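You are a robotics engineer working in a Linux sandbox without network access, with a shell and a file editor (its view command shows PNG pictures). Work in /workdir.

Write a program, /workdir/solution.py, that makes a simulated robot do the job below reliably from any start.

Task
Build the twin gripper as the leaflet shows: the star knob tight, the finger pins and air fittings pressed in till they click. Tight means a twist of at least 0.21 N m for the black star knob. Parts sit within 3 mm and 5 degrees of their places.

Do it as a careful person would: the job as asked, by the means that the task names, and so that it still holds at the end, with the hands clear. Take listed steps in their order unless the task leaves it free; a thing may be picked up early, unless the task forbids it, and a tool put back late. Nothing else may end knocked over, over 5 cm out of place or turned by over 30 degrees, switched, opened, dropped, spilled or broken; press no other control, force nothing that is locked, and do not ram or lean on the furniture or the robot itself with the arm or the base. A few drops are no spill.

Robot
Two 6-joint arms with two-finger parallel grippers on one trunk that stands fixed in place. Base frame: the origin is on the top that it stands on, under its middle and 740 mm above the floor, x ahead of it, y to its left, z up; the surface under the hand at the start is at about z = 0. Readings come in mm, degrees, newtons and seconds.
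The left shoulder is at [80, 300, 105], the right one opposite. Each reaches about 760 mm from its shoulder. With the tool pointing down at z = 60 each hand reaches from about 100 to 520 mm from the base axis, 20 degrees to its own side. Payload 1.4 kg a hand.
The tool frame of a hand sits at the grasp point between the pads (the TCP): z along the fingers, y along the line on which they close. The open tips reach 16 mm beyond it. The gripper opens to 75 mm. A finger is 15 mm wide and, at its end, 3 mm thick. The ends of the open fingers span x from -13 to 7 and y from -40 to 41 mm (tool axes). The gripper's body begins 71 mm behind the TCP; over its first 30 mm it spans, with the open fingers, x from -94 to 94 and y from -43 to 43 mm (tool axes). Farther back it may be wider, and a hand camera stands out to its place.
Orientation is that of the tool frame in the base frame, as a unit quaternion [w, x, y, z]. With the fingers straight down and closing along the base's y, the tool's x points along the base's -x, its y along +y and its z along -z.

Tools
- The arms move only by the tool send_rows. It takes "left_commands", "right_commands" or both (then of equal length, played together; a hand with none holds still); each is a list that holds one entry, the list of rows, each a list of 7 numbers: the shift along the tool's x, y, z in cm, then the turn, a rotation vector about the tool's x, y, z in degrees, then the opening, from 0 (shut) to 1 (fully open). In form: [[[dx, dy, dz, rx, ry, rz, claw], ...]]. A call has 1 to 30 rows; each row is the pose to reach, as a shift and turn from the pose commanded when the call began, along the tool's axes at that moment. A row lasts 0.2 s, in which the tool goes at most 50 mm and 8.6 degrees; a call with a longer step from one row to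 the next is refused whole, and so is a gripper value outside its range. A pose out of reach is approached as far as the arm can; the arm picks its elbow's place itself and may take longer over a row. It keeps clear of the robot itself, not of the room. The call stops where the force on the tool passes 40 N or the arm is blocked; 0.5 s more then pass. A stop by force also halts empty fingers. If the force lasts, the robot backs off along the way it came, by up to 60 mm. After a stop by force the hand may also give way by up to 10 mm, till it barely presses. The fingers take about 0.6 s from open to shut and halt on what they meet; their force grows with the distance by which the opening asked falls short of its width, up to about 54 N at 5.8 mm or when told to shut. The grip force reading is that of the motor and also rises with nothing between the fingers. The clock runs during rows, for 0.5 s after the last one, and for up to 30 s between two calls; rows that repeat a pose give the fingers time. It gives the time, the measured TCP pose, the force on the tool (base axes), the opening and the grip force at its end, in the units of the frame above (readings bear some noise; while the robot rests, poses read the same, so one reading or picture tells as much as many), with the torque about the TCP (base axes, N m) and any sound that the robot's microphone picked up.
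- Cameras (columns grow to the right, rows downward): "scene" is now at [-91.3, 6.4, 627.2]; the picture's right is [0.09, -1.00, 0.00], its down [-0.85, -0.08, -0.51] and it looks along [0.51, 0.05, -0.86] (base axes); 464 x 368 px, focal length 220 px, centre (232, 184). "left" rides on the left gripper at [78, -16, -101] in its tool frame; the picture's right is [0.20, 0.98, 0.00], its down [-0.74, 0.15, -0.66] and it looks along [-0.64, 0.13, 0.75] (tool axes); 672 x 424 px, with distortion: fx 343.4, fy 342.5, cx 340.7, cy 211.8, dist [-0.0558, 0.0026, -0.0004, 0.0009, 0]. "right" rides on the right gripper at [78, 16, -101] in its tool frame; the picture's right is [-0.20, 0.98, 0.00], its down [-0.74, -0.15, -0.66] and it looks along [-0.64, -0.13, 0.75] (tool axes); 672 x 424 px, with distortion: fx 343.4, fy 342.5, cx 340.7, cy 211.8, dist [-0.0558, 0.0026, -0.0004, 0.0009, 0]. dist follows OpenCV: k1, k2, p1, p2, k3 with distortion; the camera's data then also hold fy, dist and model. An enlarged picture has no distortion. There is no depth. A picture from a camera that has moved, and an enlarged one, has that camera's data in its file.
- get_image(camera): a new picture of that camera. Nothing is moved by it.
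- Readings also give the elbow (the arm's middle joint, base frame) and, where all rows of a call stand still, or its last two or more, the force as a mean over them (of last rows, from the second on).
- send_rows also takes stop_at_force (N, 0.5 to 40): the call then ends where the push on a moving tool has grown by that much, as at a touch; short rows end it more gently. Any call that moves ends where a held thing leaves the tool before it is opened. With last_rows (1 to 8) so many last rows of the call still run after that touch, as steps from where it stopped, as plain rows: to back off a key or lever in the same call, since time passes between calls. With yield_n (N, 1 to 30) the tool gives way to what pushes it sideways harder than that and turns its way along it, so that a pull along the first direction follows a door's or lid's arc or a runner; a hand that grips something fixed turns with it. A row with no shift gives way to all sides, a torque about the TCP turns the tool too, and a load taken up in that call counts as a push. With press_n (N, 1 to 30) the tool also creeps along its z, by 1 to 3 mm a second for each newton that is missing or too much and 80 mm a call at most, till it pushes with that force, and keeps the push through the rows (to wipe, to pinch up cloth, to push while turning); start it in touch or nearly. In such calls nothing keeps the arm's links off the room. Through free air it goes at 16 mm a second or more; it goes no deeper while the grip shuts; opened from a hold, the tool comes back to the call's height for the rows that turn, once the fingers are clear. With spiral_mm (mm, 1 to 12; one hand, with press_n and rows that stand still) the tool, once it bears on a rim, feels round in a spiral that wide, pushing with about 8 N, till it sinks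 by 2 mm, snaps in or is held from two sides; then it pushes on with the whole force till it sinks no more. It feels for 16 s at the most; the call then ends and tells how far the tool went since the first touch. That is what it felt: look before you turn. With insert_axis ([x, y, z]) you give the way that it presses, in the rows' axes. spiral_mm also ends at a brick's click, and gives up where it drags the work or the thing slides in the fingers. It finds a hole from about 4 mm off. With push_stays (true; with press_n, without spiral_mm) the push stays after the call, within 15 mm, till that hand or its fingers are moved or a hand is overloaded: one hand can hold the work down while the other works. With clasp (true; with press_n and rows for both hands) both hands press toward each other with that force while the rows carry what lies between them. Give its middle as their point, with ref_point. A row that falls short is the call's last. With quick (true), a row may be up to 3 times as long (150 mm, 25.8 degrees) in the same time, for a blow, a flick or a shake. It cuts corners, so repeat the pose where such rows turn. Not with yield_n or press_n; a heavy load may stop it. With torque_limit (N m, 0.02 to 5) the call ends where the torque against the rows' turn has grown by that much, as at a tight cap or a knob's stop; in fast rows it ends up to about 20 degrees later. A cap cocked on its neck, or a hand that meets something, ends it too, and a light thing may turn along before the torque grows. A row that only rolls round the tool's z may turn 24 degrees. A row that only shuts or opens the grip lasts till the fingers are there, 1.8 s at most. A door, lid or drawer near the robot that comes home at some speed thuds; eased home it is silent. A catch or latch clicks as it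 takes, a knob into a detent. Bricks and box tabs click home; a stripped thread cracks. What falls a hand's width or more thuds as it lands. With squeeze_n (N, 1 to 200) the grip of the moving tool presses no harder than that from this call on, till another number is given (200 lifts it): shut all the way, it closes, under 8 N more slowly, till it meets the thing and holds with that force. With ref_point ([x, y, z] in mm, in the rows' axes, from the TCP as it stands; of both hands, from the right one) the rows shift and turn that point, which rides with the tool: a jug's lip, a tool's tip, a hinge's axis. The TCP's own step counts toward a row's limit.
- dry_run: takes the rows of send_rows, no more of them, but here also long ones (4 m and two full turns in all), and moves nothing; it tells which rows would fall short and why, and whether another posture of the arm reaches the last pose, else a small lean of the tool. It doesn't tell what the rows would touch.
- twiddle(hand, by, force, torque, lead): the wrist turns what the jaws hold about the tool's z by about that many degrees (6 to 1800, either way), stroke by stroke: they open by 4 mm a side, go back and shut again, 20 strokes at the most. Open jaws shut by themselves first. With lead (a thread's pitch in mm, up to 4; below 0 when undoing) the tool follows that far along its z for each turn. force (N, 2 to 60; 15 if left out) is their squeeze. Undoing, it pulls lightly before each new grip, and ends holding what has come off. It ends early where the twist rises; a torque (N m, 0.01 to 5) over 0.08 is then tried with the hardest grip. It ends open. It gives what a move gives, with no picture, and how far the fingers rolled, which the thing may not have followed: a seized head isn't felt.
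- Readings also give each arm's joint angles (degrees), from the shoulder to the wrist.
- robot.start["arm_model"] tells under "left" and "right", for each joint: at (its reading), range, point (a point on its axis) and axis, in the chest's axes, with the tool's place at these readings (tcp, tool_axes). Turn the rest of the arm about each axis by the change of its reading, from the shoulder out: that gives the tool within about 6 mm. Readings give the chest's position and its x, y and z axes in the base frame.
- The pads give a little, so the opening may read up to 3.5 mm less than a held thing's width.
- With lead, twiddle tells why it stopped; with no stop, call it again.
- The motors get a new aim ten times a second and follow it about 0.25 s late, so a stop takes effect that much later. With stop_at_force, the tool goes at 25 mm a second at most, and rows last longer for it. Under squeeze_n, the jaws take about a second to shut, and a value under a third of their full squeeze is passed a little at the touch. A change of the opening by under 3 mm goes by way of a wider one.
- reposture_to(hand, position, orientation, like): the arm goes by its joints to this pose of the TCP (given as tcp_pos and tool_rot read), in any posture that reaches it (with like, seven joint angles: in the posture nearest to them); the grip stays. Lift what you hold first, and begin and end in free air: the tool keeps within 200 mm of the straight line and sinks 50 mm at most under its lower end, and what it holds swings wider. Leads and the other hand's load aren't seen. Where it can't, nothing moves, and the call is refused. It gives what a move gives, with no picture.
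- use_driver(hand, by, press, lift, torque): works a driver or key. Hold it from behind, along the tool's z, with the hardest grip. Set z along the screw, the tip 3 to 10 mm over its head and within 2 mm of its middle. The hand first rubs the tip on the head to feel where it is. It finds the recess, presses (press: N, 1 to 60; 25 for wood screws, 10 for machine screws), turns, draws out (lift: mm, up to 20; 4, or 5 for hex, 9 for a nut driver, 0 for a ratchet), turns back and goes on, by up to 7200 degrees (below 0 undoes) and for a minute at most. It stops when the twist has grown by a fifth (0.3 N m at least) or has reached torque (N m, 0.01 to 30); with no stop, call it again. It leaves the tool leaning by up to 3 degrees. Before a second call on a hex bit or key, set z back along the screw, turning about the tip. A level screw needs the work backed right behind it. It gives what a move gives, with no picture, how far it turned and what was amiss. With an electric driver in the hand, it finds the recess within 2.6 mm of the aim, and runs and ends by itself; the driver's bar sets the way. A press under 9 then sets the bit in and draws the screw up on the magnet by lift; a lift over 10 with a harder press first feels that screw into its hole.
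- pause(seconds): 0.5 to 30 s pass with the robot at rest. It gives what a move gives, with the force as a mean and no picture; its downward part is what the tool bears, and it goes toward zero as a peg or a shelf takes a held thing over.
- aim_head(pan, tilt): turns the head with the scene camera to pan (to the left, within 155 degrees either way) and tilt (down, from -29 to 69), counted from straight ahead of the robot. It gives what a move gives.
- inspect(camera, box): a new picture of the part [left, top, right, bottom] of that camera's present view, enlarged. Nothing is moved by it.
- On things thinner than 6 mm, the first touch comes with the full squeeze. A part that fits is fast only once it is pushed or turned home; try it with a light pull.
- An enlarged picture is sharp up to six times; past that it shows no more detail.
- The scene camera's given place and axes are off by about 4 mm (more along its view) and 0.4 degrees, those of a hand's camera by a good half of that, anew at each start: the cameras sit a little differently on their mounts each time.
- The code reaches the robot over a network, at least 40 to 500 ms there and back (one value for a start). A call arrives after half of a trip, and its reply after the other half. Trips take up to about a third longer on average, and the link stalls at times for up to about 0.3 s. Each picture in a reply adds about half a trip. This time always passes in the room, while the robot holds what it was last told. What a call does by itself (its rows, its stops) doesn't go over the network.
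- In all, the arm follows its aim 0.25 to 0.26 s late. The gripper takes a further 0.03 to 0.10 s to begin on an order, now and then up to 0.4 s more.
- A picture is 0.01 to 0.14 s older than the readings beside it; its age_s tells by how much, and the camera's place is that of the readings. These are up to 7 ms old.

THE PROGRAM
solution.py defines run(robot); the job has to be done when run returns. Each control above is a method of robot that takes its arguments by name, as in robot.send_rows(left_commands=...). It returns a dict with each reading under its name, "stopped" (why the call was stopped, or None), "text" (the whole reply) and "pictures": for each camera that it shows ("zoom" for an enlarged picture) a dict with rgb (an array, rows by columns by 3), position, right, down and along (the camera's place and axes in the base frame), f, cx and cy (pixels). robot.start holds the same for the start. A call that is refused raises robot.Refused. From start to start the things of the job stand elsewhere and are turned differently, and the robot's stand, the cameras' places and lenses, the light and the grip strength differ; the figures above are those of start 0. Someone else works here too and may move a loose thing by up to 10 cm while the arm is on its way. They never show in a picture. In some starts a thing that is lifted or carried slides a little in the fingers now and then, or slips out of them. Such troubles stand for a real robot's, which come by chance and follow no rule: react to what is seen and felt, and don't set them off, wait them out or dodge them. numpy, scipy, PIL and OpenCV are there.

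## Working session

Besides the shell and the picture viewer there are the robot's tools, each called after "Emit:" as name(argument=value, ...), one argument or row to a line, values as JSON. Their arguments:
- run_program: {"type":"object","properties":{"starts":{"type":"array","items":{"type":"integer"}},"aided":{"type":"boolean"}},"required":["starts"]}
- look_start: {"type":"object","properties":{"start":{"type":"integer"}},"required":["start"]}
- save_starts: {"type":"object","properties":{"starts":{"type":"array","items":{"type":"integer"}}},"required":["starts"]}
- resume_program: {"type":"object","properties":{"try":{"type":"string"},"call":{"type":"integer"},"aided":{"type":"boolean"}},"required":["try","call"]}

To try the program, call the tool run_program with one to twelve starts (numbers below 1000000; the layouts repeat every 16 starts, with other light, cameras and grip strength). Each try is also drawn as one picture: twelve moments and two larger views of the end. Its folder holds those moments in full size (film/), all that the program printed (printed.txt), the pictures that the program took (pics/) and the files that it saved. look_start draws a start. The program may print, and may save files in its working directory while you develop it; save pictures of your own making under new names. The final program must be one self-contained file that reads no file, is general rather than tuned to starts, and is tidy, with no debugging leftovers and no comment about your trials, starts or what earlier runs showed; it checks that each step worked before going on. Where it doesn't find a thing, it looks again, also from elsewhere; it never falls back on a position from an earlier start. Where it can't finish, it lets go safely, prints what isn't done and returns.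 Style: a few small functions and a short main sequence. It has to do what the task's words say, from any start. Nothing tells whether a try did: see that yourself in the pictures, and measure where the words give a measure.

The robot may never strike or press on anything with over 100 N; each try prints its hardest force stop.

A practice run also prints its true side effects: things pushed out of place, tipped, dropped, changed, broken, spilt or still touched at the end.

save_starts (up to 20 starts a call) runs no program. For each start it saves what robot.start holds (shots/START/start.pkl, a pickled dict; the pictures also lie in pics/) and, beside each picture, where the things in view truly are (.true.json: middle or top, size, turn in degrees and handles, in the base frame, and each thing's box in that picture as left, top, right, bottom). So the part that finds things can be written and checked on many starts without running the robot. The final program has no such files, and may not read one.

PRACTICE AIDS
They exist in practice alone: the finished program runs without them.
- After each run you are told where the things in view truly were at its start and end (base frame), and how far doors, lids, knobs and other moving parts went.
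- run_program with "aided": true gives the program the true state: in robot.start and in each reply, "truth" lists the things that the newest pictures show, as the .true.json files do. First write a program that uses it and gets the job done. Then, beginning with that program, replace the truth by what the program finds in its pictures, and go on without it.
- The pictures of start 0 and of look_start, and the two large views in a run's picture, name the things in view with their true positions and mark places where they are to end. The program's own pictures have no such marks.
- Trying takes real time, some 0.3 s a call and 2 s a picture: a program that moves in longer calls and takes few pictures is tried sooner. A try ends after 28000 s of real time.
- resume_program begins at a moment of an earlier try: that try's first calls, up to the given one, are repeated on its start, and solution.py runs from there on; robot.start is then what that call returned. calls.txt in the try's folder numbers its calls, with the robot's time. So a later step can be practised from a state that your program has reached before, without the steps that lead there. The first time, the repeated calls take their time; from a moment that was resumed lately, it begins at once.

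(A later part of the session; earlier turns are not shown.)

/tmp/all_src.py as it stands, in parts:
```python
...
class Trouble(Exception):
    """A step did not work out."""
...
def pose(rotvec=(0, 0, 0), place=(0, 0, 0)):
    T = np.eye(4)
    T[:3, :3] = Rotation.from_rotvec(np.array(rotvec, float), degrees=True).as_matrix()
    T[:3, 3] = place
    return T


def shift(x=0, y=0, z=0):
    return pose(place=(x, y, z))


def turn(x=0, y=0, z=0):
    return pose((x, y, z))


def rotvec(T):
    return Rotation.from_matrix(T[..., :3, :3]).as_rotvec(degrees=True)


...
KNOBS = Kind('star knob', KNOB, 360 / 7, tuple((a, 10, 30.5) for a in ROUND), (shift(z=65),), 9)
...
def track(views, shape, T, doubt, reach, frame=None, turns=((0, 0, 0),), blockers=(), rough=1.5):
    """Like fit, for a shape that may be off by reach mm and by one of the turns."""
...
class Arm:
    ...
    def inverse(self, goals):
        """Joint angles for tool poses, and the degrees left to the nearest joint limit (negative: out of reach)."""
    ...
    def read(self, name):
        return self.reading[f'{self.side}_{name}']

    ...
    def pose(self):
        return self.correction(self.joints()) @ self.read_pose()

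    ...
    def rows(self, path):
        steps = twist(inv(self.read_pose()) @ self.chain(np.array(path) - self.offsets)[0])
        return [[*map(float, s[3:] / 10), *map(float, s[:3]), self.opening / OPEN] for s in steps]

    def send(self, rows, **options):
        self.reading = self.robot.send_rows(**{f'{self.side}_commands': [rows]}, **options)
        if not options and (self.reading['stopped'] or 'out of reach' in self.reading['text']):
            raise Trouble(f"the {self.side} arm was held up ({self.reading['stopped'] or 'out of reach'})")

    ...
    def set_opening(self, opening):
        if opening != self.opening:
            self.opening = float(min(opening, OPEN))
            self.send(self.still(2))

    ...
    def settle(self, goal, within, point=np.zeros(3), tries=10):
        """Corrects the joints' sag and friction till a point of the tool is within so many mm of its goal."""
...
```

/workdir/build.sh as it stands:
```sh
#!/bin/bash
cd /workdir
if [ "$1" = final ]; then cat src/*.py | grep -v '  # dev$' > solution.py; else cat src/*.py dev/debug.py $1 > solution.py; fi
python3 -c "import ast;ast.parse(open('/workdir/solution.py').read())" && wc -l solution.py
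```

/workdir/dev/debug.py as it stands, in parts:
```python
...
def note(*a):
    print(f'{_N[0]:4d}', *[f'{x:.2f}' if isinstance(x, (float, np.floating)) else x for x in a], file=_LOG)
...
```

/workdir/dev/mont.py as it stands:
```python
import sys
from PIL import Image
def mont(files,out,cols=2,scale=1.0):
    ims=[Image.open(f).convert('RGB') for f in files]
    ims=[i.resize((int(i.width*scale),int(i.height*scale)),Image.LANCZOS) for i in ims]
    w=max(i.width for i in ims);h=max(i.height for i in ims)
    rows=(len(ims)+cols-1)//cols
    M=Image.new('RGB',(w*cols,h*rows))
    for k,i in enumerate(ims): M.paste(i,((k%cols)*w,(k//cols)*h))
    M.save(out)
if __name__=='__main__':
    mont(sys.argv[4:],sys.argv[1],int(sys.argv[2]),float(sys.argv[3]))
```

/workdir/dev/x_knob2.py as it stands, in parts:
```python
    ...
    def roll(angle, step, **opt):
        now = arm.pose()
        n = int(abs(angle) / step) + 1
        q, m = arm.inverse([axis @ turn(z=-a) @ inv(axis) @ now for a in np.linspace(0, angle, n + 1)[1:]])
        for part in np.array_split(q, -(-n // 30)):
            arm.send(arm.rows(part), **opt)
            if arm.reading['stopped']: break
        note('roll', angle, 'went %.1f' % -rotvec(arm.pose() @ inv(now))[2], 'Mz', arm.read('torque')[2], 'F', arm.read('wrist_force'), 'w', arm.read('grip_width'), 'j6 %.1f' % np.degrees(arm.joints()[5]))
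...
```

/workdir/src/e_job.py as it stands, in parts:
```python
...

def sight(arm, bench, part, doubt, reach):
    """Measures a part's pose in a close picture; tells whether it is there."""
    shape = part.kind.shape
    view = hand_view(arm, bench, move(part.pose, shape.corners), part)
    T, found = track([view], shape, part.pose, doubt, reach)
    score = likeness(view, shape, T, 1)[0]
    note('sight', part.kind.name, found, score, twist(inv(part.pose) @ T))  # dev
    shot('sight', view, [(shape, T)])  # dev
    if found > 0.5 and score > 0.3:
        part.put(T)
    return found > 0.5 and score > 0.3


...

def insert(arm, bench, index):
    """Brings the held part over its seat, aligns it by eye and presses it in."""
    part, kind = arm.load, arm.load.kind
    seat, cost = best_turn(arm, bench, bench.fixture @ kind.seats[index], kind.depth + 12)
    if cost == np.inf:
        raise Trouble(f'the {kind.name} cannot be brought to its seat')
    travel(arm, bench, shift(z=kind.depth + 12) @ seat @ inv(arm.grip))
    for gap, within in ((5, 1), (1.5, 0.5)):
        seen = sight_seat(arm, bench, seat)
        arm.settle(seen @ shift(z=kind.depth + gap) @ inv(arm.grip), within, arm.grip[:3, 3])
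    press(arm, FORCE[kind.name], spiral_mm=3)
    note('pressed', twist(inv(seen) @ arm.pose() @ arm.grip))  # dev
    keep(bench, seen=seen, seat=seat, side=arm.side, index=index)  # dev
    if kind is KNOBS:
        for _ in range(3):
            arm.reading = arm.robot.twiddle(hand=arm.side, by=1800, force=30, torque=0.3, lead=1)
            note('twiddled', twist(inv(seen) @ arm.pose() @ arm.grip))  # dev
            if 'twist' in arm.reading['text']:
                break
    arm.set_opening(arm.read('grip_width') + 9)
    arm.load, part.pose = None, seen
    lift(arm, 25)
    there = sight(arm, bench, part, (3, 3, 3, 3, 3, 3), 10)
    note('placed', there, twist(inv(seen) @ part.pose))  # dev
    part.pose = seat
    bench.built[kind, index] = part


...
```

```bash
cd /workdir; python3 - <<'E'
s=open('src/e_job.py').read()
a=s.index("    if kind is KNOBS:\n        for _ in range(3):"); b=s.index("    arm.set_opening(arm.read('grip_width') + 9)\n    arm.load, part.pose")
s=s[:a]+"    if kind is KNOBS:\n        tighten(arm, bench)\n"+s[b:]
s=s.replace('''def insert(arm, bench, index):''','''def roll(arm, centre, angle, step=7, **options):
    """Turns the hand clockwise round an upright axis by the angle, or by as much of it as the arm can."""
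    about = shift(*centre)
    angles = np.linspace(0, angle, int(abs(angle) / step) + 2)[1:]
    q, margin = arm.inverse([about @ turn(z=-a) @ inv(about) @ arm.pose() for a in angles])
    q = q[:np.argmax(np.r_[margin, 0] < 4)]
    for start in range(0, len(q), 20):
        arm.send(arm.rows(q[start:start + 20]), **options)
        if arm.reading['stopped']:
            break
    note('roll', angle, len(q), 'Mz', arm.read('torque')[2], 'w', arm.read('grip_width'))  # dev
    return len(q) == len(angles)


def regrip(arm, bench, knob):
    """Lets go of the knob, winds the wrist back and takes the knob again."""
    arm.set_opening(38)
    arm.load = None
    roll(arm, knob.middle, -240, 8)
    if not sight(arm, bench, knob, (2, 2, 10, 3, 3, 3), 5, [(0, 0, a) for a in range(-24, 25, 8)]):
        raise Trouble('the star knob is not on the stud')
    heading = rotvec(arm.pose() @ turn(y=180))[2]
    arm.settle(shift(*knob.pose[:3, 3]) @ turn(z=heading) @ shift(z=21.5) @ turn(y=180), 1, (0, 0, 11.5), 4)
    arm.set_opening(0)


def tighten(arm, bench):
    """Runs the held knob down the thread stroke by stroke, till it resists with twice the twist that is asked."""
    knob = arm.load
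    knob.pose = arm.pose() @ arm.grip
    roll(arm, knob.middle, 240, press_n=4, torque_limit=0.3)
    snug = False
    for _ in range(18):
        regrip(arm, bench, knob)
        if not snug:
            roll(arm, knob.middle, 240, torque_limit=0.25)
        snug, twists = snug or bool(arm.reading['stopped']), []
        while snug and roll(arm, knob.middle, 6, 2, torque_limit=1):
            twists.append(arm.read('torque')[2])
            if len(twists) >= 3 and np.median(twists[-3:]) >= 0.42:
                return
            snug = len(twists) < 8 or np.median(twists[-5:]) > 0.13
    raise Trouble('the star knob does not get tight')


def insert(arm, bench, index):''')
s=s.replace("def sight(arm, bench, part, doubt, reach):","def sight(arm, bench, part, doubt, reach, turns=((0, 0, 0),)):")
s=s.replace("T, found = track([view], shape, part.pose, doubt, reach)","T, found = track([view], shape, part.pose, doubt, reach, None, turns)")
open('src/e_job.py','w').write(s)
E
./build.sh
```

```text
1222 solution.py
```

Emit:
run_program(
  starts=[16,17,18,19,20,22,23,24,25,26,27,28],
)

```text
start 16: the program ran to its end; ended at 363 s after 181 calls; force stops 0; side effects: none; picture: runs/017_start16/film.png
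truly, at the start (base frame, mm): blue gripper unit middle [265.0, 334.0, 25.0], turned 36.0 degrees; blue gripper unit middle [186.0, 198.0, 25.0], turned 143.0 degrees; red clamp bar middle [389.0, -52.0, 6.0], turned -66.0 degrees; orange finger pin middle [244.0, 148.0, 19.0], turned -99.0 degrees; orange finger pin middle [185.0, 84.0, 19.0], turned 2.0 degrees; orange finger pin middle [155.0, -224.0, 19.0], turned -74.0 degrees; black star knob middle [409.0, 53.0, 10.0], turned -87.0 degrees; brass air fitting middle [169.0, 23.0, 15.0], turned -32.0 degrees; brass air fitting middle [206.0, 138.0, 15.0], turned 24.0 degrees; green lens middle [320.0, -425.0, 19.0], turned -90.0 degrees; yellow lamp unit middle [235.0, -340.0, 19.0], turned -90.0 degrees; red lamp unit middle [325.0, -510.0, 19.0], turned -90.0 degrees; leaflet middle [550.0, -56.0, 133.0], turned -93.0 degrees; black terminal base middle [230.0, -510.0, 15.0], turned -90.0 degrees; leaflet middle [549.0, -630.0, 133.0], turned -90.0 degrees; scrap tray middle [235.0, 630.0, 14.0], turned -90.0 degrees
truly, at the end (base frame, mm): blue gripper unit middle [280.0, 120.0, 67.0], turned -90.0 degrees; blue gripper unit middle [271.0, -127.0, 25.0], turned 22.0 degrees; red clamp bar middle [280.0, 70.0, 58.0], turned -89.0 degrees; orange finger pin middle [244.0, 148.0, 19.0], turned -99.0 degrees; orange finger pin middle [185.0, 84.0, 19.0], turned 2.0 degrees; orange finger pin middle [255.0, -20.0, 7.0], turned -76.0 degrees; orange finger pin middle [155.0, -224.0, 19.0], turned -74.0 degrees; black star knob middle [280.0, 70.0, 81.0], turned -126.0 degrees; brass air fitting middle [169.0, 23.0, 15.0], turned -32.0 degrees; brass air fitting middle [206.0, 138.0, 15.0], turned 24.0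 degrees; white top cap middle [225.0, -425.0, 9.0], turned -90.0 degrees; green lens middle [320.0, -425.0, 19.0], turned -90.0 degrees; black terminal base middle [230.0, -510.0, 15.0], turned -90.0 degrees; yellow lamp unit middle [235.0, -340.0, 19.0], turned -90.0 degrees; red lamp unit middle [325.0, -510.0, 19.0], turned -90.0 degrees; leaflet middle [550.0, -56.0, 133.0], turned -93.0 degrees
EXC Refused('row 1 steps farther than a row can; nothing moved')

start 17: the program ran to its end; ended at 238 s after 104 calls; force stops 0; side effects: none; picture: runs/017_start17/film.png
truly, at the start (base frame, mm): blue gripper unit middle [262.0, 345.0, 25.0], turned 170.0 degrees; blue gripper unit middle [324.0, 212.0, 25.0], turned 152.0 degrees; red clamp bar middle [332.0, 530.0, 6.0], turned -74.0 degrees; black star knob middle [233.0, 288.0, 10.0], turned -167.0 degrees; green lens middle [270.0, -325.0, 19.0], turned -90.0 degrees; red lamp unit middle [275.0, -410.0, 19.0], turned -90.0 degrees; leaflet middle [503.0, 111.0, 133.0], turned -91.0 degrees; yellow lamp unit middle [185.0, -240.0, 19.0], turned -90.0 degrees; white top cap middle [175.0, -325.0, 9.0], turned -90.0 degrees; leaflet middle [499.0, -530.0, 133.0], turned -90.0 degrees
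truly, at the end (base frame, mm): blue gripper unit middle [230.0, 120.0, 67.0], turned 91.0 degrees; blue gripper unit middle [230.0, 219.0, 67.0], turned -90.0 degrees; red clamp bar middle [332.0, 530.0, 6.0], turned -74.0 degrees; black star knob middle [233.0, 288.0, 10.0], turned -167.0 degrees; red lamp unit middle [275.0, -410.0, 19.0], turned -90.0 degrees; black terminal base middle [180.0, -410.0, 15.0], turned -90.0 degrees; green lens middle [270.0, -325.0, 19.0], turned -90.0 degrees; white top cap middle [175.0, -325.0, 9.0], turned -90.0 degrees; yellow lamp unit middle [185.0, -240.0, 19.0], turned -90.0 degrees; leaflet middle [499.0, -530.0, 133.0], turned -90.0 degrees; leaflet middle [503.0, 111.0, 133.0], turned -91.0 degrees
EXC Trouble('no clamp bar can be reached')

start 18: the program ran to its end; ended at 129 s after 50 calls; force stops 0; side effects: none; picture: runs/017_start18/film.png
truly, at the start (base frame, mm): blue gripper unit middle [396.0, 69.0, 25.0], turned -156.0 degrees; red clamp bar middle [256.0, 237.0, 6.0], turned -72.0 degrees; orange finger pin middle [256.0, -241.0, 19.0], turned -71.0 degrees; orange finger pin middle [283.0, -316.0, 19.0], turned 18.0 degrees; orange finger pin middle [137.0, -89.0, 19.0], turned 158.0 degrees; orange finger pin middle [190.0, 104.0, 19.0], turned 54.0 degrees; black star knob middle [210.0, 158.0, 10.0], turned 177.0 degrees; brass air fitting middle [380.0, -140.0, 15.0], turned 175.0 degrees; brass air fitting middle [389.0, -56.0, 15.0], turned 64.0 degrees; green lens middle [320.0, -425.0, 19.0], turned -90.0 degrees; yellow lamp unit middle [235.0, -340.0, 19.0], turned -90.0 degrees; red lamp unit middle [325.0, -510.0, 19.0], turned -90.0 degrees; black terminal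 base middle [230.0, -510.0, 15.0], turned -90.0 degrees; leaflet middle [561.0, -41.0, 133.0], turned -97.0 degrees; leaflet middle [549.0, -630.0, 133.0], turned -90.0 degrees; scrap tray middle [235.0, 630.0, 14.0], turned -90.0 degrees
truly, at the end (base frame, mm): blue gripper unit middle [396.0, 69.0, 25.0], turned -156.0 degrees; blue gripper unit middle [162.0, 351.0, 25.0], turned 10.0 degrees; red clamp bar middle [256.0, 237.0, 6.0], turned -72.0 degrees; orange finger pin middle [256.0, -241.0, 19.0], turned -71.0 degrees; orange finger pin middle [283.0, -316.0, 19.0], turned 18.0 degrees; orange finger pin middle [137.0, -89.0, 19.0], turned 158.0 degrees; orange finger pin middle [190.0, 104.0, 19.0], turned 54.0 degrees; black star knob middle [210.0, 158.0, 10.0], turned 177.0 degrees; white top cap middle [225.0, -425.0, 9.0], turned -90.0 degrees; green lens middle [320.0, -425.0, 19.0], turned -90.0 degrees; yellow lamp unit middle [235.0, -340.0, 19.0], turned -90.0 degrees; black terminal base middle [230.0, -510.0, 15.0], turned -90.0 degrees; red lamp unit middle [325.0, -510.0, 19.0], turned -90.0 degrees; leaflet middle [549.0, -630.0, 133.0], turned -90.0 degrees
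EXC Trouble('the left arm was held up (out of reach)')

start 19: the program ran to its end; ended at 416 s after 172 calls; force stops 0; side effects: none; picture: runs/017_start19/film.png
truly, at the start (base frame, mm): blue gripper unit middle [261.0, 222.0, 25.0], turned -159.0 degrees; blue gripper unit middle [422.0, -29.0, 25.0], turned -6.0 degrees; red clamp bar middle [404.0, 201.0, 6.0], turned -151.0 degrees; orange finger pin middle [191.0, -275.0, 19.0], turned -64.0 degrees; black star knob middle [162.0, 48.0, 10.0], turned -63.0 degrees; yellow lamp unit middle [235.0, -390.0, 19.0], turned -90.0 degrees; green lens middle [320.0, -475.0, 19.0], turned -90.0 degrees; leaflet middle [576.0, 91.0, 133.0], turned -87.0 degrees; white top cap middle [225.0, -475.0, 9.0], turned -90.0 degrees; red lamp unit middle [325.0, -560.0, 19.0], turned -90.0 degrees; black terminal base middle [230.0, -560.0, 15.0], turned -90.0 degrees; scrap tray middle [235.0, 580.0, 14.0], turned -90.0 degrees; leaflet middle [549.0, -680.0, 133.0], turned -90.0 degrees; leaflet middle [449.0, 740.0, 133.0], turned -90.0 degrees
truly, at the end (base frame, mm): blue gripper unit middle [268.0, -202.0, 26.0], turned -8.0 degrees; blue gripper unit middle [280.0, 70.0, 67.0], turned -90.0 degrees; red clamp bar middle [280.0, 20.0, 58.0], turned 90.0 degrees; orange finger pin middle [238.0, -66.0, 7.0], turned -90.0 degrees; orange finger pin middle [191.0, -275.0, 19.0], turned -64.0 degrees; black star knob middle [280.0, 20.0, 80.0], turned -37.0 degrees; yellow lamp unit middle [235.0, -390.0, 19.0], turned -90.0 degrees; white top cap middle [225.0, -475.0, 9.0], turned -90.0 degrees; green lens middle [320.0, -475.0, 19.0], turned -90.0 degrees; black terminal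 base middle [230.0, -560.0, 15.0], turned -90.0 degrees; red lamp unit middle [325.0, -560.0, 19.0], turned -90.0 degrees; leaflet middle [576.0, 91.0, 133.0], turned -87.0 degrees; leaflet middle [549.0, -680.0, 133.0], turned -90.0 degrees
EXC Refused('row 1 steps farther than a row can; nothing moved')

start 20: the program ran to its end; ended at 432 s after 201 calls; force stops 0; side effects: none; picture: runs/017_start20/film.png
truly, at the start (base frame, mm): blue gripper unit middle [302.0, 74.0, 25.0], turned -105.0 degrees; blue gripper unit middle [274.0, 149.0, 25.0], turned 132.0 degrees; red clamp bar middle [403.0, -105.0, 6.0], turned -26.0 degrees; orange finger pin middle [431.0, 48.0, 19.0], turned -105.0 degrees; orange finger pin middle [150.0, -23.0, 19.0], turned 91.0 degrees; orange finger pin middle [353.0, -183.0, 19.0], turned -36.0 degrees; orange finger pin middle [103.0, -148.0, 19.0], turned 128.0 degrees; black star knob middle [98.0, 33.0, 10.0], turned 26.0 degrees; brass air fitting middle [184.0, 32.0, 15.0], turned -163.0 degrees; brass air fitting middle [68.0, -90.0, 15.0], turned 169.0 degrees; leaflet middle [573.0, -102.0, 133.0], turned -85.0 degrees; green lens middle [320.0, -525.0, 19.0], turned -90.0 degrees; scrap tray middle [235.0, 530.0, 14.0], turned -90.0 degrees; white top cap middle [225.0, -525.0, 9.0], turned -90.0 degrees; red lamp unit middle [325.0, -610.0, 19.0], turned -90.0 degrees; black terminal base middle [230.0, -610.0, 15.0], turned -90.0 degrees
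truly, at the end (base frame, mm): blue gripper unit middle [280.0, -80.0, 67.0], turned 90.0 degrees; blue gripper unit middle [280.0, 20.0, 67.0], turned -89.0 degrees; red clamp bar middle [280.0, -31.0, 60.0], turned 91.0 degrees; orange finger pin middle [431.0, 48.0, 19.0], turned -105.0 degrees; orange finger pin middle [150.0, -23.0, 19.0], turned 91.0 degrees; orange finger pin middle [353.0, -183.0, 19.0], turned -36.0 degrees; orange finger pin middle [103.0, -148.0, 19.0], turned 128.0 degrees; black star knob middle [280.0, -30.0, 77.0], turned 167.0 degrees; brass air fitting middle [184.0, 32.0, 15.0], turned -163.0 degrees; brass air fitting middle [68.0, -90.0, 15.0], turned 169.0 degrees; scrap tray middle [235.0, 530.0, 14.0], turned -90.0 degrees; leaflet middle [573.0, -102.0, 133.0], turned -85.0 degrees; leaflet middle [449.0, 690.0, 133.0], turned -90.0 degrees; yellow lamp unit middle [235.0, -440.0, 19.0], turned -90.0 degrees
EXC Refused('row 1 steps farther than a row can; nothing moved')

start 22: the program ran to its end; ended at 239 s after 117 calls; force stops 0; side effects: none; picture: runs/017_start22/film.png
truly, at the start (base frame, mm): blue gripper unit middle [392.0, 9.0, 25.0], turned -147.0 degrees; blue gripper unit middle [156.0, -7.0, 25.0], turned -166.0 degrees; red clamp bar middle [313.0, 217.0, 6.0], turned -170.0 degrees; orange finger pin middle [401.0, 90.0, 19.0], turned 75.0 degrees; black star knob middle [417.0, 239.0, 10.0], turned -177.0 degrees; green lens middle [320.0, -425.0, 19.0], turned -90.0 degrees; yellow lamp unit middle [235.0, -340.0, 19.0], turned -90.0 degrees; red lamp unit middle [325.0, -510.0, 19.0], turned -90.0 degrees; black terminal base middle [230.0, -510.0, 15.0], turned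 -90.0 degrees; leaflet middle [570.0, 33.0, 133.0], turned -94.0 degrees; leaflet middle [549.0, -630.0, 133.0], turned -90.0 degrees; scrap tray middle [235.0, 630.0, 14.0], turned -90.0 degrees
truly, at the end (base frame, mm): blue gripper unit middle [280.0, 21.0, 67.0], turned 90.0 degrees; blue gripper unit middle [280.0, 119.0, 67.0], turned -90.0 degrees; red clamp bar middle [227.0, 229.0, 6.0], turned -169.0 degrees; orange finger pin middle [401.0, 90.0, 19.0], turned 75.0 degrees; orange finger pin middle [250.0, -258.0, 19.0], turned -138.0 degrees; black star knob middle [417.0, 239.0, 10.0], turned -177.0 degrees; white top cap middle [225.0, -425.0, 9.0], turned -90.0 degrees; green lens middle [320.0, -425.0, 19.0], turned -90.0 degrees; yellow lamp unit middle [235.0, -340.0, 19.0], turned -90.0 degrees; black terminal base middle [230.0, -510.0, 15.0], turned -90.0 degrees; red lamp unit middle [325.0, -510.0, 19.0], turned -90.0 degrees; leaflet middle [570.0, 33.0, 133.0], turned -94.0 degrees; leaflet middle [549.0, -630.0, 133.0], turned -90.0 degrees; scrap tray middle [235.0, 630.0, 14.0], turned -90.0 degrees
EXC Trouble('no clamp bar can be reached')

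start 23: the program ran to its end; ended at 369 s after 174 calls; force stops 0; side effects: tg knob is still touched; picture: runs/017_start23/film.png
truly, at the start (base frame, mm): blue gripper unit middle [378.0, 201.0, 25.0], turned -158.0 degrees; blue gripper unit middle [157.0, -109.0, 25.0], turned 93.0 degrees; red clamp bar middle [103.0, 113.0, 6.0], turned 1.0 degrees; orange finger pin middle [397.0, -155.0, 19.0], turned 170.0 degrees; orange finger pin middle [382.0, -117.0, 19.0], turned 115.0 degrees; black star knob middle [44.0, -81.0, 10.0], turned -18.0 degrees; scrap tray middle [235.0, 430.0, 14.0], turned -90.0 degrees; leaflet middle [526.0, -94.0, 133.0], turned -89.0 degrees; leaflet middle [449.0, 590.0, 133.0], turned -90.0 degrees; yellow lamp unit middle [235.0, -540.0, 19.0], turned -90.0 degrees; green lens middle [320.0, -625.0, 19.0], turned -90.0 degrees; white top cap middle [225.0, -625.0, 9.0], turned -90.0 degrees; red lamp unit middle [325.0, -710.0, 19.0], turned -90.0 degrees
truly, at the end (base frame, mm): blue gripper unit middle [280.0, -180.0, 67.0], turned 91.0 degrees; blue gripper unit middle [280.0, -81.0, 67.0], turned -91.0 degrees; red clamp bar middle [279.0, -130.0, 60.0], turned 89.0 degrees; orange finger pin middle [169.0, -47.0, 19.0], turned -116.0 degrees; orange finger pin middle [381.0, 32.0, 19.0], turned 113.0 degrees; orange finger pin middle [397.0, -155.0, 19.0], turned 170.0 degrees; orange finger pin middle [382.0, -117.0, 19.0], turned 115.0 degrees; black star knob middle [280.0, -130.0, 80.0], turned 2.0 degrees; scrap tray middle [235.0, 430.0, 14.0], turned -90.0 degrees; leaflet middle [526.0, -94.0, 133.0], turned -89.0 degrees; leaflet middle [449.0, 590.0, 133.0], turned -90.0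 degrees; yellow guard middle [280.0, 770.0, 6.0], turned -86.0 degrees; yellow lamp unit middle [235.0, -540.0, 19.0], turned -90.0 degrees
EXC Refused('row 1 steps farther than a row can; nothing moved')

start 24: the program ran to its end; ended at 291 s after 119 calls; force stops 0; side effects: tg unit0 is still touched; picture: runs/017_start24/film.png
truly, at the start (base frame, mm): blue gripper unit middle [190.0, 160.0, 25.0], turned 26.0 degrees; blue gripper unit middle [300.0, 256.0, 25.0], turned -165.0 degrees; red clamp bar middle [196.0, -94.0, 6.0], turned -42.0 degrees; orange finger pin middle [357.0, -162.0, 19.0], turned 119.0 degrees; black star knob middle [117.0, 9.0, 10.0], turned 156.0 degrees; leaflet middle [494.0, 72.0, 133.0], turned -91.0 degrees; white top cap middle [175.0, -475.0, 9.0], turned -90.0 degrees; red lamp unit middle [275.0, -560.0, 19.0], turned -90.0 degrees; black terminal base middle [180.0, -560.0, 15.0], turned -90.0 degrees; scrap tray middle [185.0, 580.0, 14.0], turned -90.0 degrees; leaflet middle [499.0, -680.0, 133.0], turned -90.0 degrees; leaflet middle [399.0, 740.0, 133.0], turned -90.0 degrees
truly, at the end (base frame, mm): blue gripper unit middle [230.0, 59.0, 72.0], turned -89.0 degrees; blue gripper unit middle [230.0, -30.0, 67.0], turned 91.0 degrees; red clamp bar middle [196.0, -94.0, 6.0], turned -42.0 degrees; orange finger pin middle [247.0, 117.0, 19.0], turned -33.0 degrees; orange finger pin middle [357.0, -162.0, 19.0], turned 119.0 degrees; black star knob middle [117.0, 9.0, 10.0], turned 156.0 degrees; brass air fitting middle [356.0, -72.0, 15.0], turned -52.0 degrees; leaflet middle [494.0, 72.0, 133.0], turned -91.0 degrees; leaflet middle [399.0, 740.0, 133.0], turned -90.0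 degrees
EXC Trouble('no clamp bar can be reached')

start 25: the program ran to its end; ended at 362 s after 178 calls; force stops 0; side effects: tg bar is still touched; picture: runs/017_start25/film.png
truly, at the start (base frame, mm): blue gripper unit middle [421.0, 74.0, 25.0], turned -100.0 degrees; blue gripper unit middle [456.0, 323.0, 25.0], turned -72.0 degrees; red clamp bar middle [264.0, 187.0, 6.0], turned -154.0 degrees; orange finger pin middle [236.0, 114.0, 19.0], turned -127.0 degrees; orange finger pin middle [80.0, 41.0, 19.0], turned -15.0 degrees; orange finger pin middle [344.0, 117.0, 19.0], turned -90.0 degrees; orange finger pin middle [232.0, -75.0, 19.0], turned 150.0 degrees; black star knob middle [265.0, 388.0, 10.0], turned -90.0 degrees; brass air fitting middle [289.0, -74.0, 15.0], turned -134.0 degrees; yellow lamp unit middle [235.0, -390.0, 19.0], turned -90.0 degrees; green lens middle [320.0, -475.0, 19.0], turned -90.0 degrees; leaflet middle [585.0, 33.0, 133.0], turned -93.0 degrees; black terminal base middle [230.0, -560.0, 15.0], turned -90.0 degrees; scrap tray middle [235.0, 580.0, 14.0], turned -90.0 degrees; leaflet middle [549.0, -680.0, 133.0], turned -90.0 degrees; leaflet middle [449.0, 740.0, 133.0], turned -90.0 degrees
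truly, at the end (base frame, mm): blue gripper unit middle [280.0, -29.0, 67.0], turned 90.0 degrees; blue gripper unit middle [280.0, 69.0, 67.0], turned -90.0 degrees; red clamp bar middle [279.0, 21.0, 60.0], turned 93.0 degrees; orange finger pin middle [236.0, 114.0, 19.0], turned -127.0 degrees; orange finger pin middle [80.0, 41.0, 19.0], turned -15.0 degrees; orange finger pin middle [344.0, 117.0, 19.0], turned -90.0 degrees; orange finger pin middle [232.0, -75.0, 19.0], turned 150.0 degrees; black star knob middle [280.0, 20.0, 81.0], turned 79.0 degrees; brass air fitting middle [393.0, -19.0, 15.0], turned -69.0 degrees; yellow lamp unit middle [235.0, -390.0, 19.0], turned -90.0 degrees; white top cap middle [225.0, -475.0, 9.0], turned -90.0 degrees; green lens middle [320.0, -475.0, 19.0], turned -90.0 degrees; black terminal base middle [230.0, -560.0, 15.0], turned -90.0 degrees; red lamp unit middle [325.0, -560.0, 19.0], turned -90.0 degrees; leaflet middle [585.0, 33.0, 133.0], turned -93.0 degrees; leaflet middle [549.0, -680.0, 133.0], turned -90.0 degrees
EXC Refused('row 1 steps farther than a row can; nothing moved')

start 26: the program ran to its end; ended at 229 s after 106 calls; force stops 0; side effects: tg unit1 is still touched; picture: runs/017_start26/film.png
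truly, at the start (base frame, mm): blue gripper unit middle [97.0, 91.0, 25.0], turned 64.0 degrees; blue gripper unit middle [321.0, 469.0, 25.0], turned 123.0 degrees; red clamp bar middle [359.0, 307.0, 6.0], turned 64.0 degrees; orange finger pin middle [464.0, -165.0, 19.0], turned 11.0 degrees; orange finger pin middle [380.0, 201.0, 19.0], turned 19.0 degrees; black star knob middle [456.0, 180.0, 10.0], turned 170.0 degrees; brass air fitting middle [375.0, 165.0, 15.0], turned -63.0 degrees; green lens middle [320.0, -375.0, 19.0], turned -90.0 degrees; yellow lamp unit middle [235.0, -290.0, 19.0], turned -90.0 degrees; red lamp unit middle [325.0, -460.0, 19.0], turned -90.0 degrees; white top cap middle [225.0, -375.0, 9.0], turned -90.0 degrees; leaflet middle [592.0, 61.0, 133.0], turned -90.0 degrees; leaflet middle [549.0, -580.0, 133.0], turned -90.0 degrees; scrap tray middle [235.0, 680.0, 14.0], turned -90.0 degrees
truly, at the end (base frame, mm): blue gripper unit middle [280.0, 70.0, 67.0], turned 90.0 degrees; blue gripper unit middle [284.0, 173.0, 73.0], turned -93.0 degrees; red clamp bar middle [359.0, 307.0, 6.0], turned 64.0 degrees; orange finger pin middle [380.0, 201.0, 19.0], turned 19.0 degrees; black star knob middle [456.0, 180.0, 10.0], turned 170.0 degrees; brass air fitting middle [244.0, 276.0, 15.0], turned 13.0 degrees; brass air fitting middle [375.0, 165.0, 15.0], turned -63.0 degrees; black terminal base middle [230.0, -460.0, 15.0], turned -90.0 degrees; white top cap middle [225.0, -375.0, 9.0], turned -90.0 degrees; green lens middle [320.0, -375.0, 19.0], turned -90.0 degrees; red lamp unit middle [325.0, -460.0, 19.0], turned -90.0 degrees; yellow lamp unit middle [235.0, -290.0, 19.0], turned -90.0 degrees; leaflet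 middle [592.0, 61.0, 133.0], turned -90.0 degrees; leaflet middle [549.0, -580.0, 133.0], turned -90.0 degrees
EXC Trouble('the left arm was held up (stopped in row 9 (left hand): the held thing left the tool; the commanded pose is now the measured one)')

start 27: the program ran to its end; ended at 678 s after 375 calls; force stops 0; side effects: none; picture: runs/017_start27/film.png
truly, at the start (base frame, mm): blue gripper unit middle [126.0, 132.0, 25.0], turned 26.0 degrees; blue gripper unit middle [336.0, 317.0, 25.0], turned -97.0 degrees; red clamp bar middle [175.0, 248.0, 6.0], turned -65.0 degrees; orange finger pin middle [391.0, -165.0, 19.0], turned 173.0 degrees; black star knob middle [268.0, 361.0, 10.0], turned -116.0 degrees; green lens middle [320.0, -325.0, 19.0], turned -90.0 degrees; leaflet middle [561.0, 236.0, 133.0], turned -85.0 degrees; red lamp unit middle [325.0, -410.0, 19.0], turned -90.0 degrees; yellow lamp unit middle [235.0, -240.0, 19.0], turned -90.0 degrees; white top cap middle [225.0, -325.0, 9.0], turned -90.0 degrees; leaflet middle [549.0, -530.0, 133.0], turned -90.0 degrees
truly, at the end (base frame, mm): blue gripper unit middle [280.0, 219.0, 67.0], turned -89.0 degrees; blue gripper unit middle [280.0, 121.0, 67.0], turned 91.0 degrees; red clamp bar middle [280.0, 171.0, 59.0], turned -92.0 degrees; orange finger pin middle [291.0, 225.0, 102.0], turned 115.0 degrees; orange finger pin middle [268.0, 225.0, 102.0], turned -54.0 degrees; black star knob middle [280.0, 170.0, 75.0], turned 144.0 degrees; brass air fitting middle [308.0, 258.0, 15.0], turned -11.0 degrees; black terminal base middle [230.0, -410.0, 15.0], turned -90.0 degrees; red lamp unit middle [325.0, -410.0, 19.0], turned -90.0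 degrees; white top cap middle [225.0, -325.0, 9.0], turned -90.0 degrees; green lens middle [320.0, -325.0, 19.0], turned -90.0 degrees; yellow lamp unit middle [235.0, -240.0, 19.0], turned -90.0 degrees; leaflet middle [561.0, 236.0, 133.0], turned -85.0 degrees; leaflet middle [549.0, -530.0, 133.0], turned -90.0 degrees
EXC Trouble('the left arm has no free way')

start 28: the program ran to its end; ended at 289 s after 153 calls; force stops 0; side effects: none; picture: runs/017_start28/film.png
truly, at the start (base frame, mm): blue gripper unit middle [371.0, 209.0, 25.0], turned 83.0 degrees; blue gripper unit middle [250.0, 363.0, 25.0], turned 69.0 degrees; red clamp bar middle [124.0, 171.0, 6.0], turned 106.0 degrees; orange finger pin middle [412.0, -197.0, 19.0], turned -123.0 degrees; orange finger pin middle [131.0, -182.0, 19.0], turned -129.0 degrees; orange finger pin middle [421.0, -73.0, 19.0], turned 2.0 degrees; orange finger pin middle [346.0, -25.0, 19.0], turned 121.0 degrees; brass air fitting middle [372.0, -139.0, 15.0], turned -156.0 degrees; brass air fitting middle [273.0, 229.0, 15.0], turned 95.0 degrees; green lens middle [320.0, -375.0, 19.0], turned -90.0 degrees; yellow lamp unit middle [235.0, -290.0, 19.0], turned -90.0 degrees; red lamp unit middle [325.0, -460.0, 19.0], turned -90.0 degrees; white top cap middle [225.0, -375.0, 9.0], turned -90.0 degrees; leaflet middle [570.0, 137.0, 133.0], turned -87.0 degrees; leaflet middle [549.0, -580.0, 133.0], turned -90.0 degrees; scrap tray middle [235.0, 680.0, 14.0], turned -90.0 degrees
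truly, at the end (base frame, mm): blue gripper unit middle [280.0, 169.0, 67.0], turned -90.0 degrees; blue gripper unit middle [280.0, 70.0, 67.0], turned 90.0 degrees; red clamp bar middle [256.0, 120.0, 55.0], turned 129.0 degrees; orange finger pin middle [412.0, -197.0, 19.0], turned -123.0 degrees; orange finger pin middle [131.0, -182.0, 19.0], turned -129.0 degrees; orange finger pin middle [421.0, -73.0, 19.0], turned 2.0 degrees; black star knob middle [135.0, 367.0, 10.0], turned -114.0 degrees; brass air fitting middle [372.0, -139.0, 15.0], turned -156.0 degrees; brass air fitting middle [273.0, 229.0, 15.0], turned 95.0 degrees; leaflet middle [570.0, 137.0, 133.0], turned -87.0 degrees; scrap tray middle [235.0, 680.0, 14.0], turned -90.0 degrees; yellow lamp unit middle [235.0, -290.0, 19.0], turned -90.0 degrees
EXC Trouble('no star knob can be reached')
```

```bash
cd /workdir; cp -r src bak/v2; cat > dev/n.sh <<'E'
#!/bin/bash
# n.sh RUN from to : compact notes
awk -v a=${2:-0} -v b=${3:-99999} '$1+0>=a && $1+0<=b && $1 ~ /^[0-9]+$/' /workdir/runs/$1/notes.txt | grep -v -E "${4:- shot | settle | loose | travel | dry }" | sed -e 's/; the commanded pose is now the measured one//g' -e 's/  */ /g' -e 's/since the first touch//; s/send_rows //' | cut -c1-${5:-230}
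E
chmod +x dev/n.sh; for s in 16 19; do echo == $s; dev/n.sh 017_start$s 44 125; done
```

```text
== 16
 44 sight right 0.47 0.91 [ 0.47 -0.42 -0.42 0.8 1.25 0.62] [-0.09 -0.02 -0.11 -1.32 -1.43 -1.15]
 44 errors [-0.09 0.92 -1.67 0.25 1.07 2.16 -0.39 -0.36 -0. -8.3 -4.48 -2.54] 0.94
 45 PLAN gripper unit 0 right (20, 270) 1.75 [184.27 196.5 25.9 ]
 48 change [-0.03 1.06 0.97 0.8 -0.06 -0.62]
 51 sight gripper unit 0.75 0.94 [-0.03 -0.28 0.52 0.12 0.3 0.64]
 56 gripped 29.60 54.40 [-116.54 -116.44 20.59 7.6 0.49 33.03]
 59 load 0.74 [ 0. -0.32 -0.05 -1.06 -0.05 -1.1 ]
 60 seat 0.83 [ 0.26 0.12 -0.38 -0.78 -1.67 0.36]
 62 load 0.76 [-0. -0.01 -0.04 -0.02 -0.02 0.01]
 63 seat 0.77 [ 0.06 0.12 -0.02 -1.25 -2.34 1.12]
 71 > {'press_n': 10, 'spiral_mm': 3} ['the right tool went : [0.3, -0.6, 0.6]'] F [-0.3, -0.2, 7.6] w 29.60 t 161.60
 71 pressed [-2.65 -4.46 -0.74 4.28 -2.14 10.11]
 74 sight gripper unit 0.70 0.94 [ 0.51 -4.09 0.49 1.23 -2.69 9.29]
 74 placed True [ 0.51 -4.09 0.49 1.23 -2.69 9.29]
 75 PLAN gripper unit 1 left (0, 0) 1.67 [262.68 332.5 26.06]
 79 change [-0.11 -0.11 0.28 -0.79 -0.33 -0.06]
 82 sight gripper unit 0.87 0.92 [-0.14 0.66 0.05 -0.13 0.83 -0.19]
 85 gripped 39.50 54.20 [ -0.48 -179.75 -0.27 -0.17 -0.53 44.63]
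 89 load 0.87 [ 0.11 -0.25 0.16 0.35 0.3 -0.26]
 90 seat 0.63 [-0.33 0.26 -0.17 -0.1 -0.13 0.62]
 92 load 0.85 [ 0.06 0.05 0.03 -0.01 0.01 0.01]
 93 seat 0.65 [-0.41 0.26 -0.21 0.07 -0.2 1. ]
 100 > {'press_n': 10, 'spiral_mm': 3} ['the left tool went : [-0.8, 0.1, 0.4]'] F [1.8, -1.6, 7.5] w 39.50 t 215.30
 100 pressed [ 1.23 0.08 0.79 -0.09 0.78 0.12]
 103 sight gripper unit 0.82 0.93 [ 0.01 0.06 0.81 -1.37 -0.66 0.47]
 103 placed True [ 0.01 0.06 0.81 -1.37 -0.66 0.47]
 103 PLAN clamp bar 0 right (10, 0) 1.88 [388.19 -53.66 4.78]
 108 change [-0.05 0.76 0.26 0.67 1.69 0.31]
 111 sight clamp bar 0.89 0.99 [-1.49 -0.15 -0.33 -0.63 -1.43 0.08]
 120 gripped 23.60 53.90 [ 0.14 -170.01 0.12 1.04 -0.67 17.97]
 123 load 0.84 [-1.52 0.1 0.23 -0.89 0.55 -0.44]
 124 seat 0.60 [ 0.07 -0.22 0.38 -1. 0.04 -0.22]
== 19
 44 sight right 0.46 0.87 [ 0.37 -0.93 0.12 0.58 1.14 1.55] [-0.13 0.09 -0.03 -0.82 -1.38 2.74]
 44 errors [ 0.23 -0.34 0.72 -1.14 0.3 -4.53 -0.5 -0.66 0. 0.76 7.74 -1.15] 1.17
 45 PLAN gripper unit 0 left (10, 180) 2.46 [260.5 228.31 26.38]
 49 change [-0.29 -0.51 0.19 0.61 1.38 1.1 ]
 52 sight gripper unit 0.87 0.99 [ 0.24 -1.58 -0.24 -0.04 -0.15 -0.47]
 54 gripped 39.40 51.00 [-178.87 -0.74 15.68 5.93 -0.69 43.95]
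 57 load 0.82 [-0.01 0.15 -0.18 -0.01 0.28 0.16]
 58 seat 0.90 [-0.18 1.09 -0.34 -1.3 -0.28 0.82]
 61 load 0.81 [ 0.18 0.1 0.14 0.07 -0.04 -0.05]
 62 seat 0.96 [ 0.1 0.69 -0.63 -2.34 -0.06 0.27]
 67 > {'press_n': 10, 'spiral_mm': 3} ['the left tool went : [0.3, -0.4, 0.3]'] F [-1.7, 3.5, 7.6] w 39.40 t 180.70
 67 pressed [-0.9 1.2 0.61 -2.91 0.15 9.72]
 70 sight gripper unit 0.12 0.00 [ 1.23 -4.69 3.47 2.51 0.38 0.11]
 70 placed False [-0. 0. -0. 0. -0. 0.]
 70 PLAN gripper unit 1 right (10, 90) 1.61 [422.62 -21.65 25.98]
 74 change [-0.32 0.53 -0.83 0.23 0.19 -2. ]
 77 sight gripper unit 0.68 0.95 [ 0.46 0.67 -0.15 -0.61 -0.4 0.65]
 81 gripped 29.60 50.90 [ 122.49 -121.97 -10.6 3.22 -0.3 33.65]
 84 load 0.78 [0.58 0.33 0.1 0.8 0.32 0.26]
 85 seat 0.58 [-0.16 0.25 -0.11 -0.18 0.28 1.63]
 89 load 0.78 [ 0.07 -0.27 0.05 0.36 0.25 -0.67]
 90 seat 0.59 [-0.14 0.35 -0.14 0.01 0.71 1.92]
 101 > {'press_n': 10, 'spiral_mm': 3} ['the right tool went : [0.0, -0.1, 0.0]'] F [-1.4, -2.5, 9.9] w 29.60 t 253.70
 101 pressed [-0.4 0.24 0.24 -0.37 -0.66 0.26]
 104 sight gripper unit 0.78 0.94 [-0.01 0.15 0.51 -0.34 -0.82 1.09]
 104 placed True [-0.01 0.15 0.51 -0.34 -0.82 1.09]
 104 PLAN clamp bar 0 left (10, 0) 0.94 [403.75 209.15 4.77]
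 109 change [-0.15 0.47 0.35 -0.57 0.67 0.22]
 113 sight clamp bar 0.92 0.98 [ 1.14 -0.31 0.09 0.4 0.19 0.13]
 115 gripped 23.40 51.20 [ -0.02 -170.26 0.2 0.69 -0.44 17.21]
 119 load 0.91 [ 0.98 0.13 -0.19 0.23 0.53 0.01]
 120 seat 0.69 [-0.11 -0.28 -0.32 0.95 0.51 0.63]
 124 load 0.91 [ 0.27 0.12 -0.04 0.07 -0.05 -0.2 ]
 125 seat 0.65 [-0.2 -0.35 -0.3 0.53 0.82 1.03]
```

```bash
cd /workdir; dev/n.sh 017_start16 57 71 ' shot | loose '; dev/n.sh 017_start19 55 67 ' shot | loose '; python3 dev/mont.py /tmp/a.png 3 .75 runs/017_start16/v01[567]_*.jpg runs/017_start19/v01[567]_*.jpg
```

```text
 57 travel right [273.93 13.12 96.5 ] 3 0.00
 59 load 0.74 [ 0. -0.32 -0.05 -1.06 -0.05 -1.1 ]
 60 seat 0.83 [ 0.26 0.12 -0.38 -0.78 -1.67 0.36]
 60 settle [ 3.38 -4.1 -3.02] [-0.18 -0.01 -0.6 ]
 61 settle [ 0.41 -0.52 0.45] [-0.06 -0.11 0.12]
 62 load 0.76 [-0. -0.01 -0.04 -0.02 -0.02 0.01]
 63 seat 0.77 [ 0.06 0.12 -0.02 -1.25 -2.34 1.12]
 63 settle [ 0.99 -0.97 -2.29] [-0.05 -0.3 0.44]
 64 settle [-0.34 0.85 -1.52] [-0.04 -0.31 0.44]
 65 settle [-0.8 0.46 -0.3 ] [-0.1 0.16 0.08]
 66 settle [-0.7 0.45 -0.3 ] [-0.1 0.16 0.08]
 67 settle [ 0. 1.46 -0.09] [ 0.31 0.04 -0.31]
 68 settle [-0.37 1.39 -0.19] [ 0.18 0.16 -0.22]
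 69 settle [ 1.22 -0.35 0.26] [-0.06 -0.21 -0.14]
 70 settle [ 0.03 0.21 -0.06] [-0.21 -0.09 0.07]
 71 > {'press_n': 10, 'spiral_mm': 3} ['the right tool went : [0.3, -0.6, 0.6]'] F [-0.3, -0.2, 7.6] w 29.60 t 161.60
 71 pressed [-2.65 -4.46 -0.74 4.28 -2.14 10.11]
 55 travel left [281.33 -26.68 107.17] 3 0.00
 57 load 0.82 [-0.01 0.15 -0.18 -0.01 0.28 0.16]
 58 seat 0.90 [-0.18 1.09 -0.34 -1.3 -0.28 0.82]
 58 settle [-2.17 -4.02 -5.54] [-2.01 -0.3 -1.15]
 59 settle [-1.56 -1.21 -0.75] [-0.39 0.12 -0.21]
 60 settle [ 0.59 -0.04 0.38] [-0.07 0.15 0.12]
 61 load 0.81 [ 0.18 0.1 0.14 0.07 -0.04 -0.05]
 62 seat 0.96 [ 0.1 0.69 -0.63 -2.34 -0.06 0.27]
 62 settle [ 0.57 -1.35 -3.7 ] [ 0.23 0.27 -0. ]
 63 settle [ 0.52 0.52 -3. ] [ 0.72 -0.03 0.27]
 64 settle [ 0.41 0.37 -0.21] [0.15 0.05 0.18]
 65 settle [ 0.51 0.37 -0.31] [0.15 0.05 0.18]
 66 settle [ 0.22 0.28 -0.21] [0.15 0.04 0.1 ]
 67 > {'press_n': 10, 'spiral_mm': 3} ['the left tool went : [0.3, -0.4, 0.3]'] F [-1.7, 3.5, 7.6] w 39.40 t 180.70
 67 pressed [-0.9 1.2 0.61 -2.91 0.15 9.72]
```

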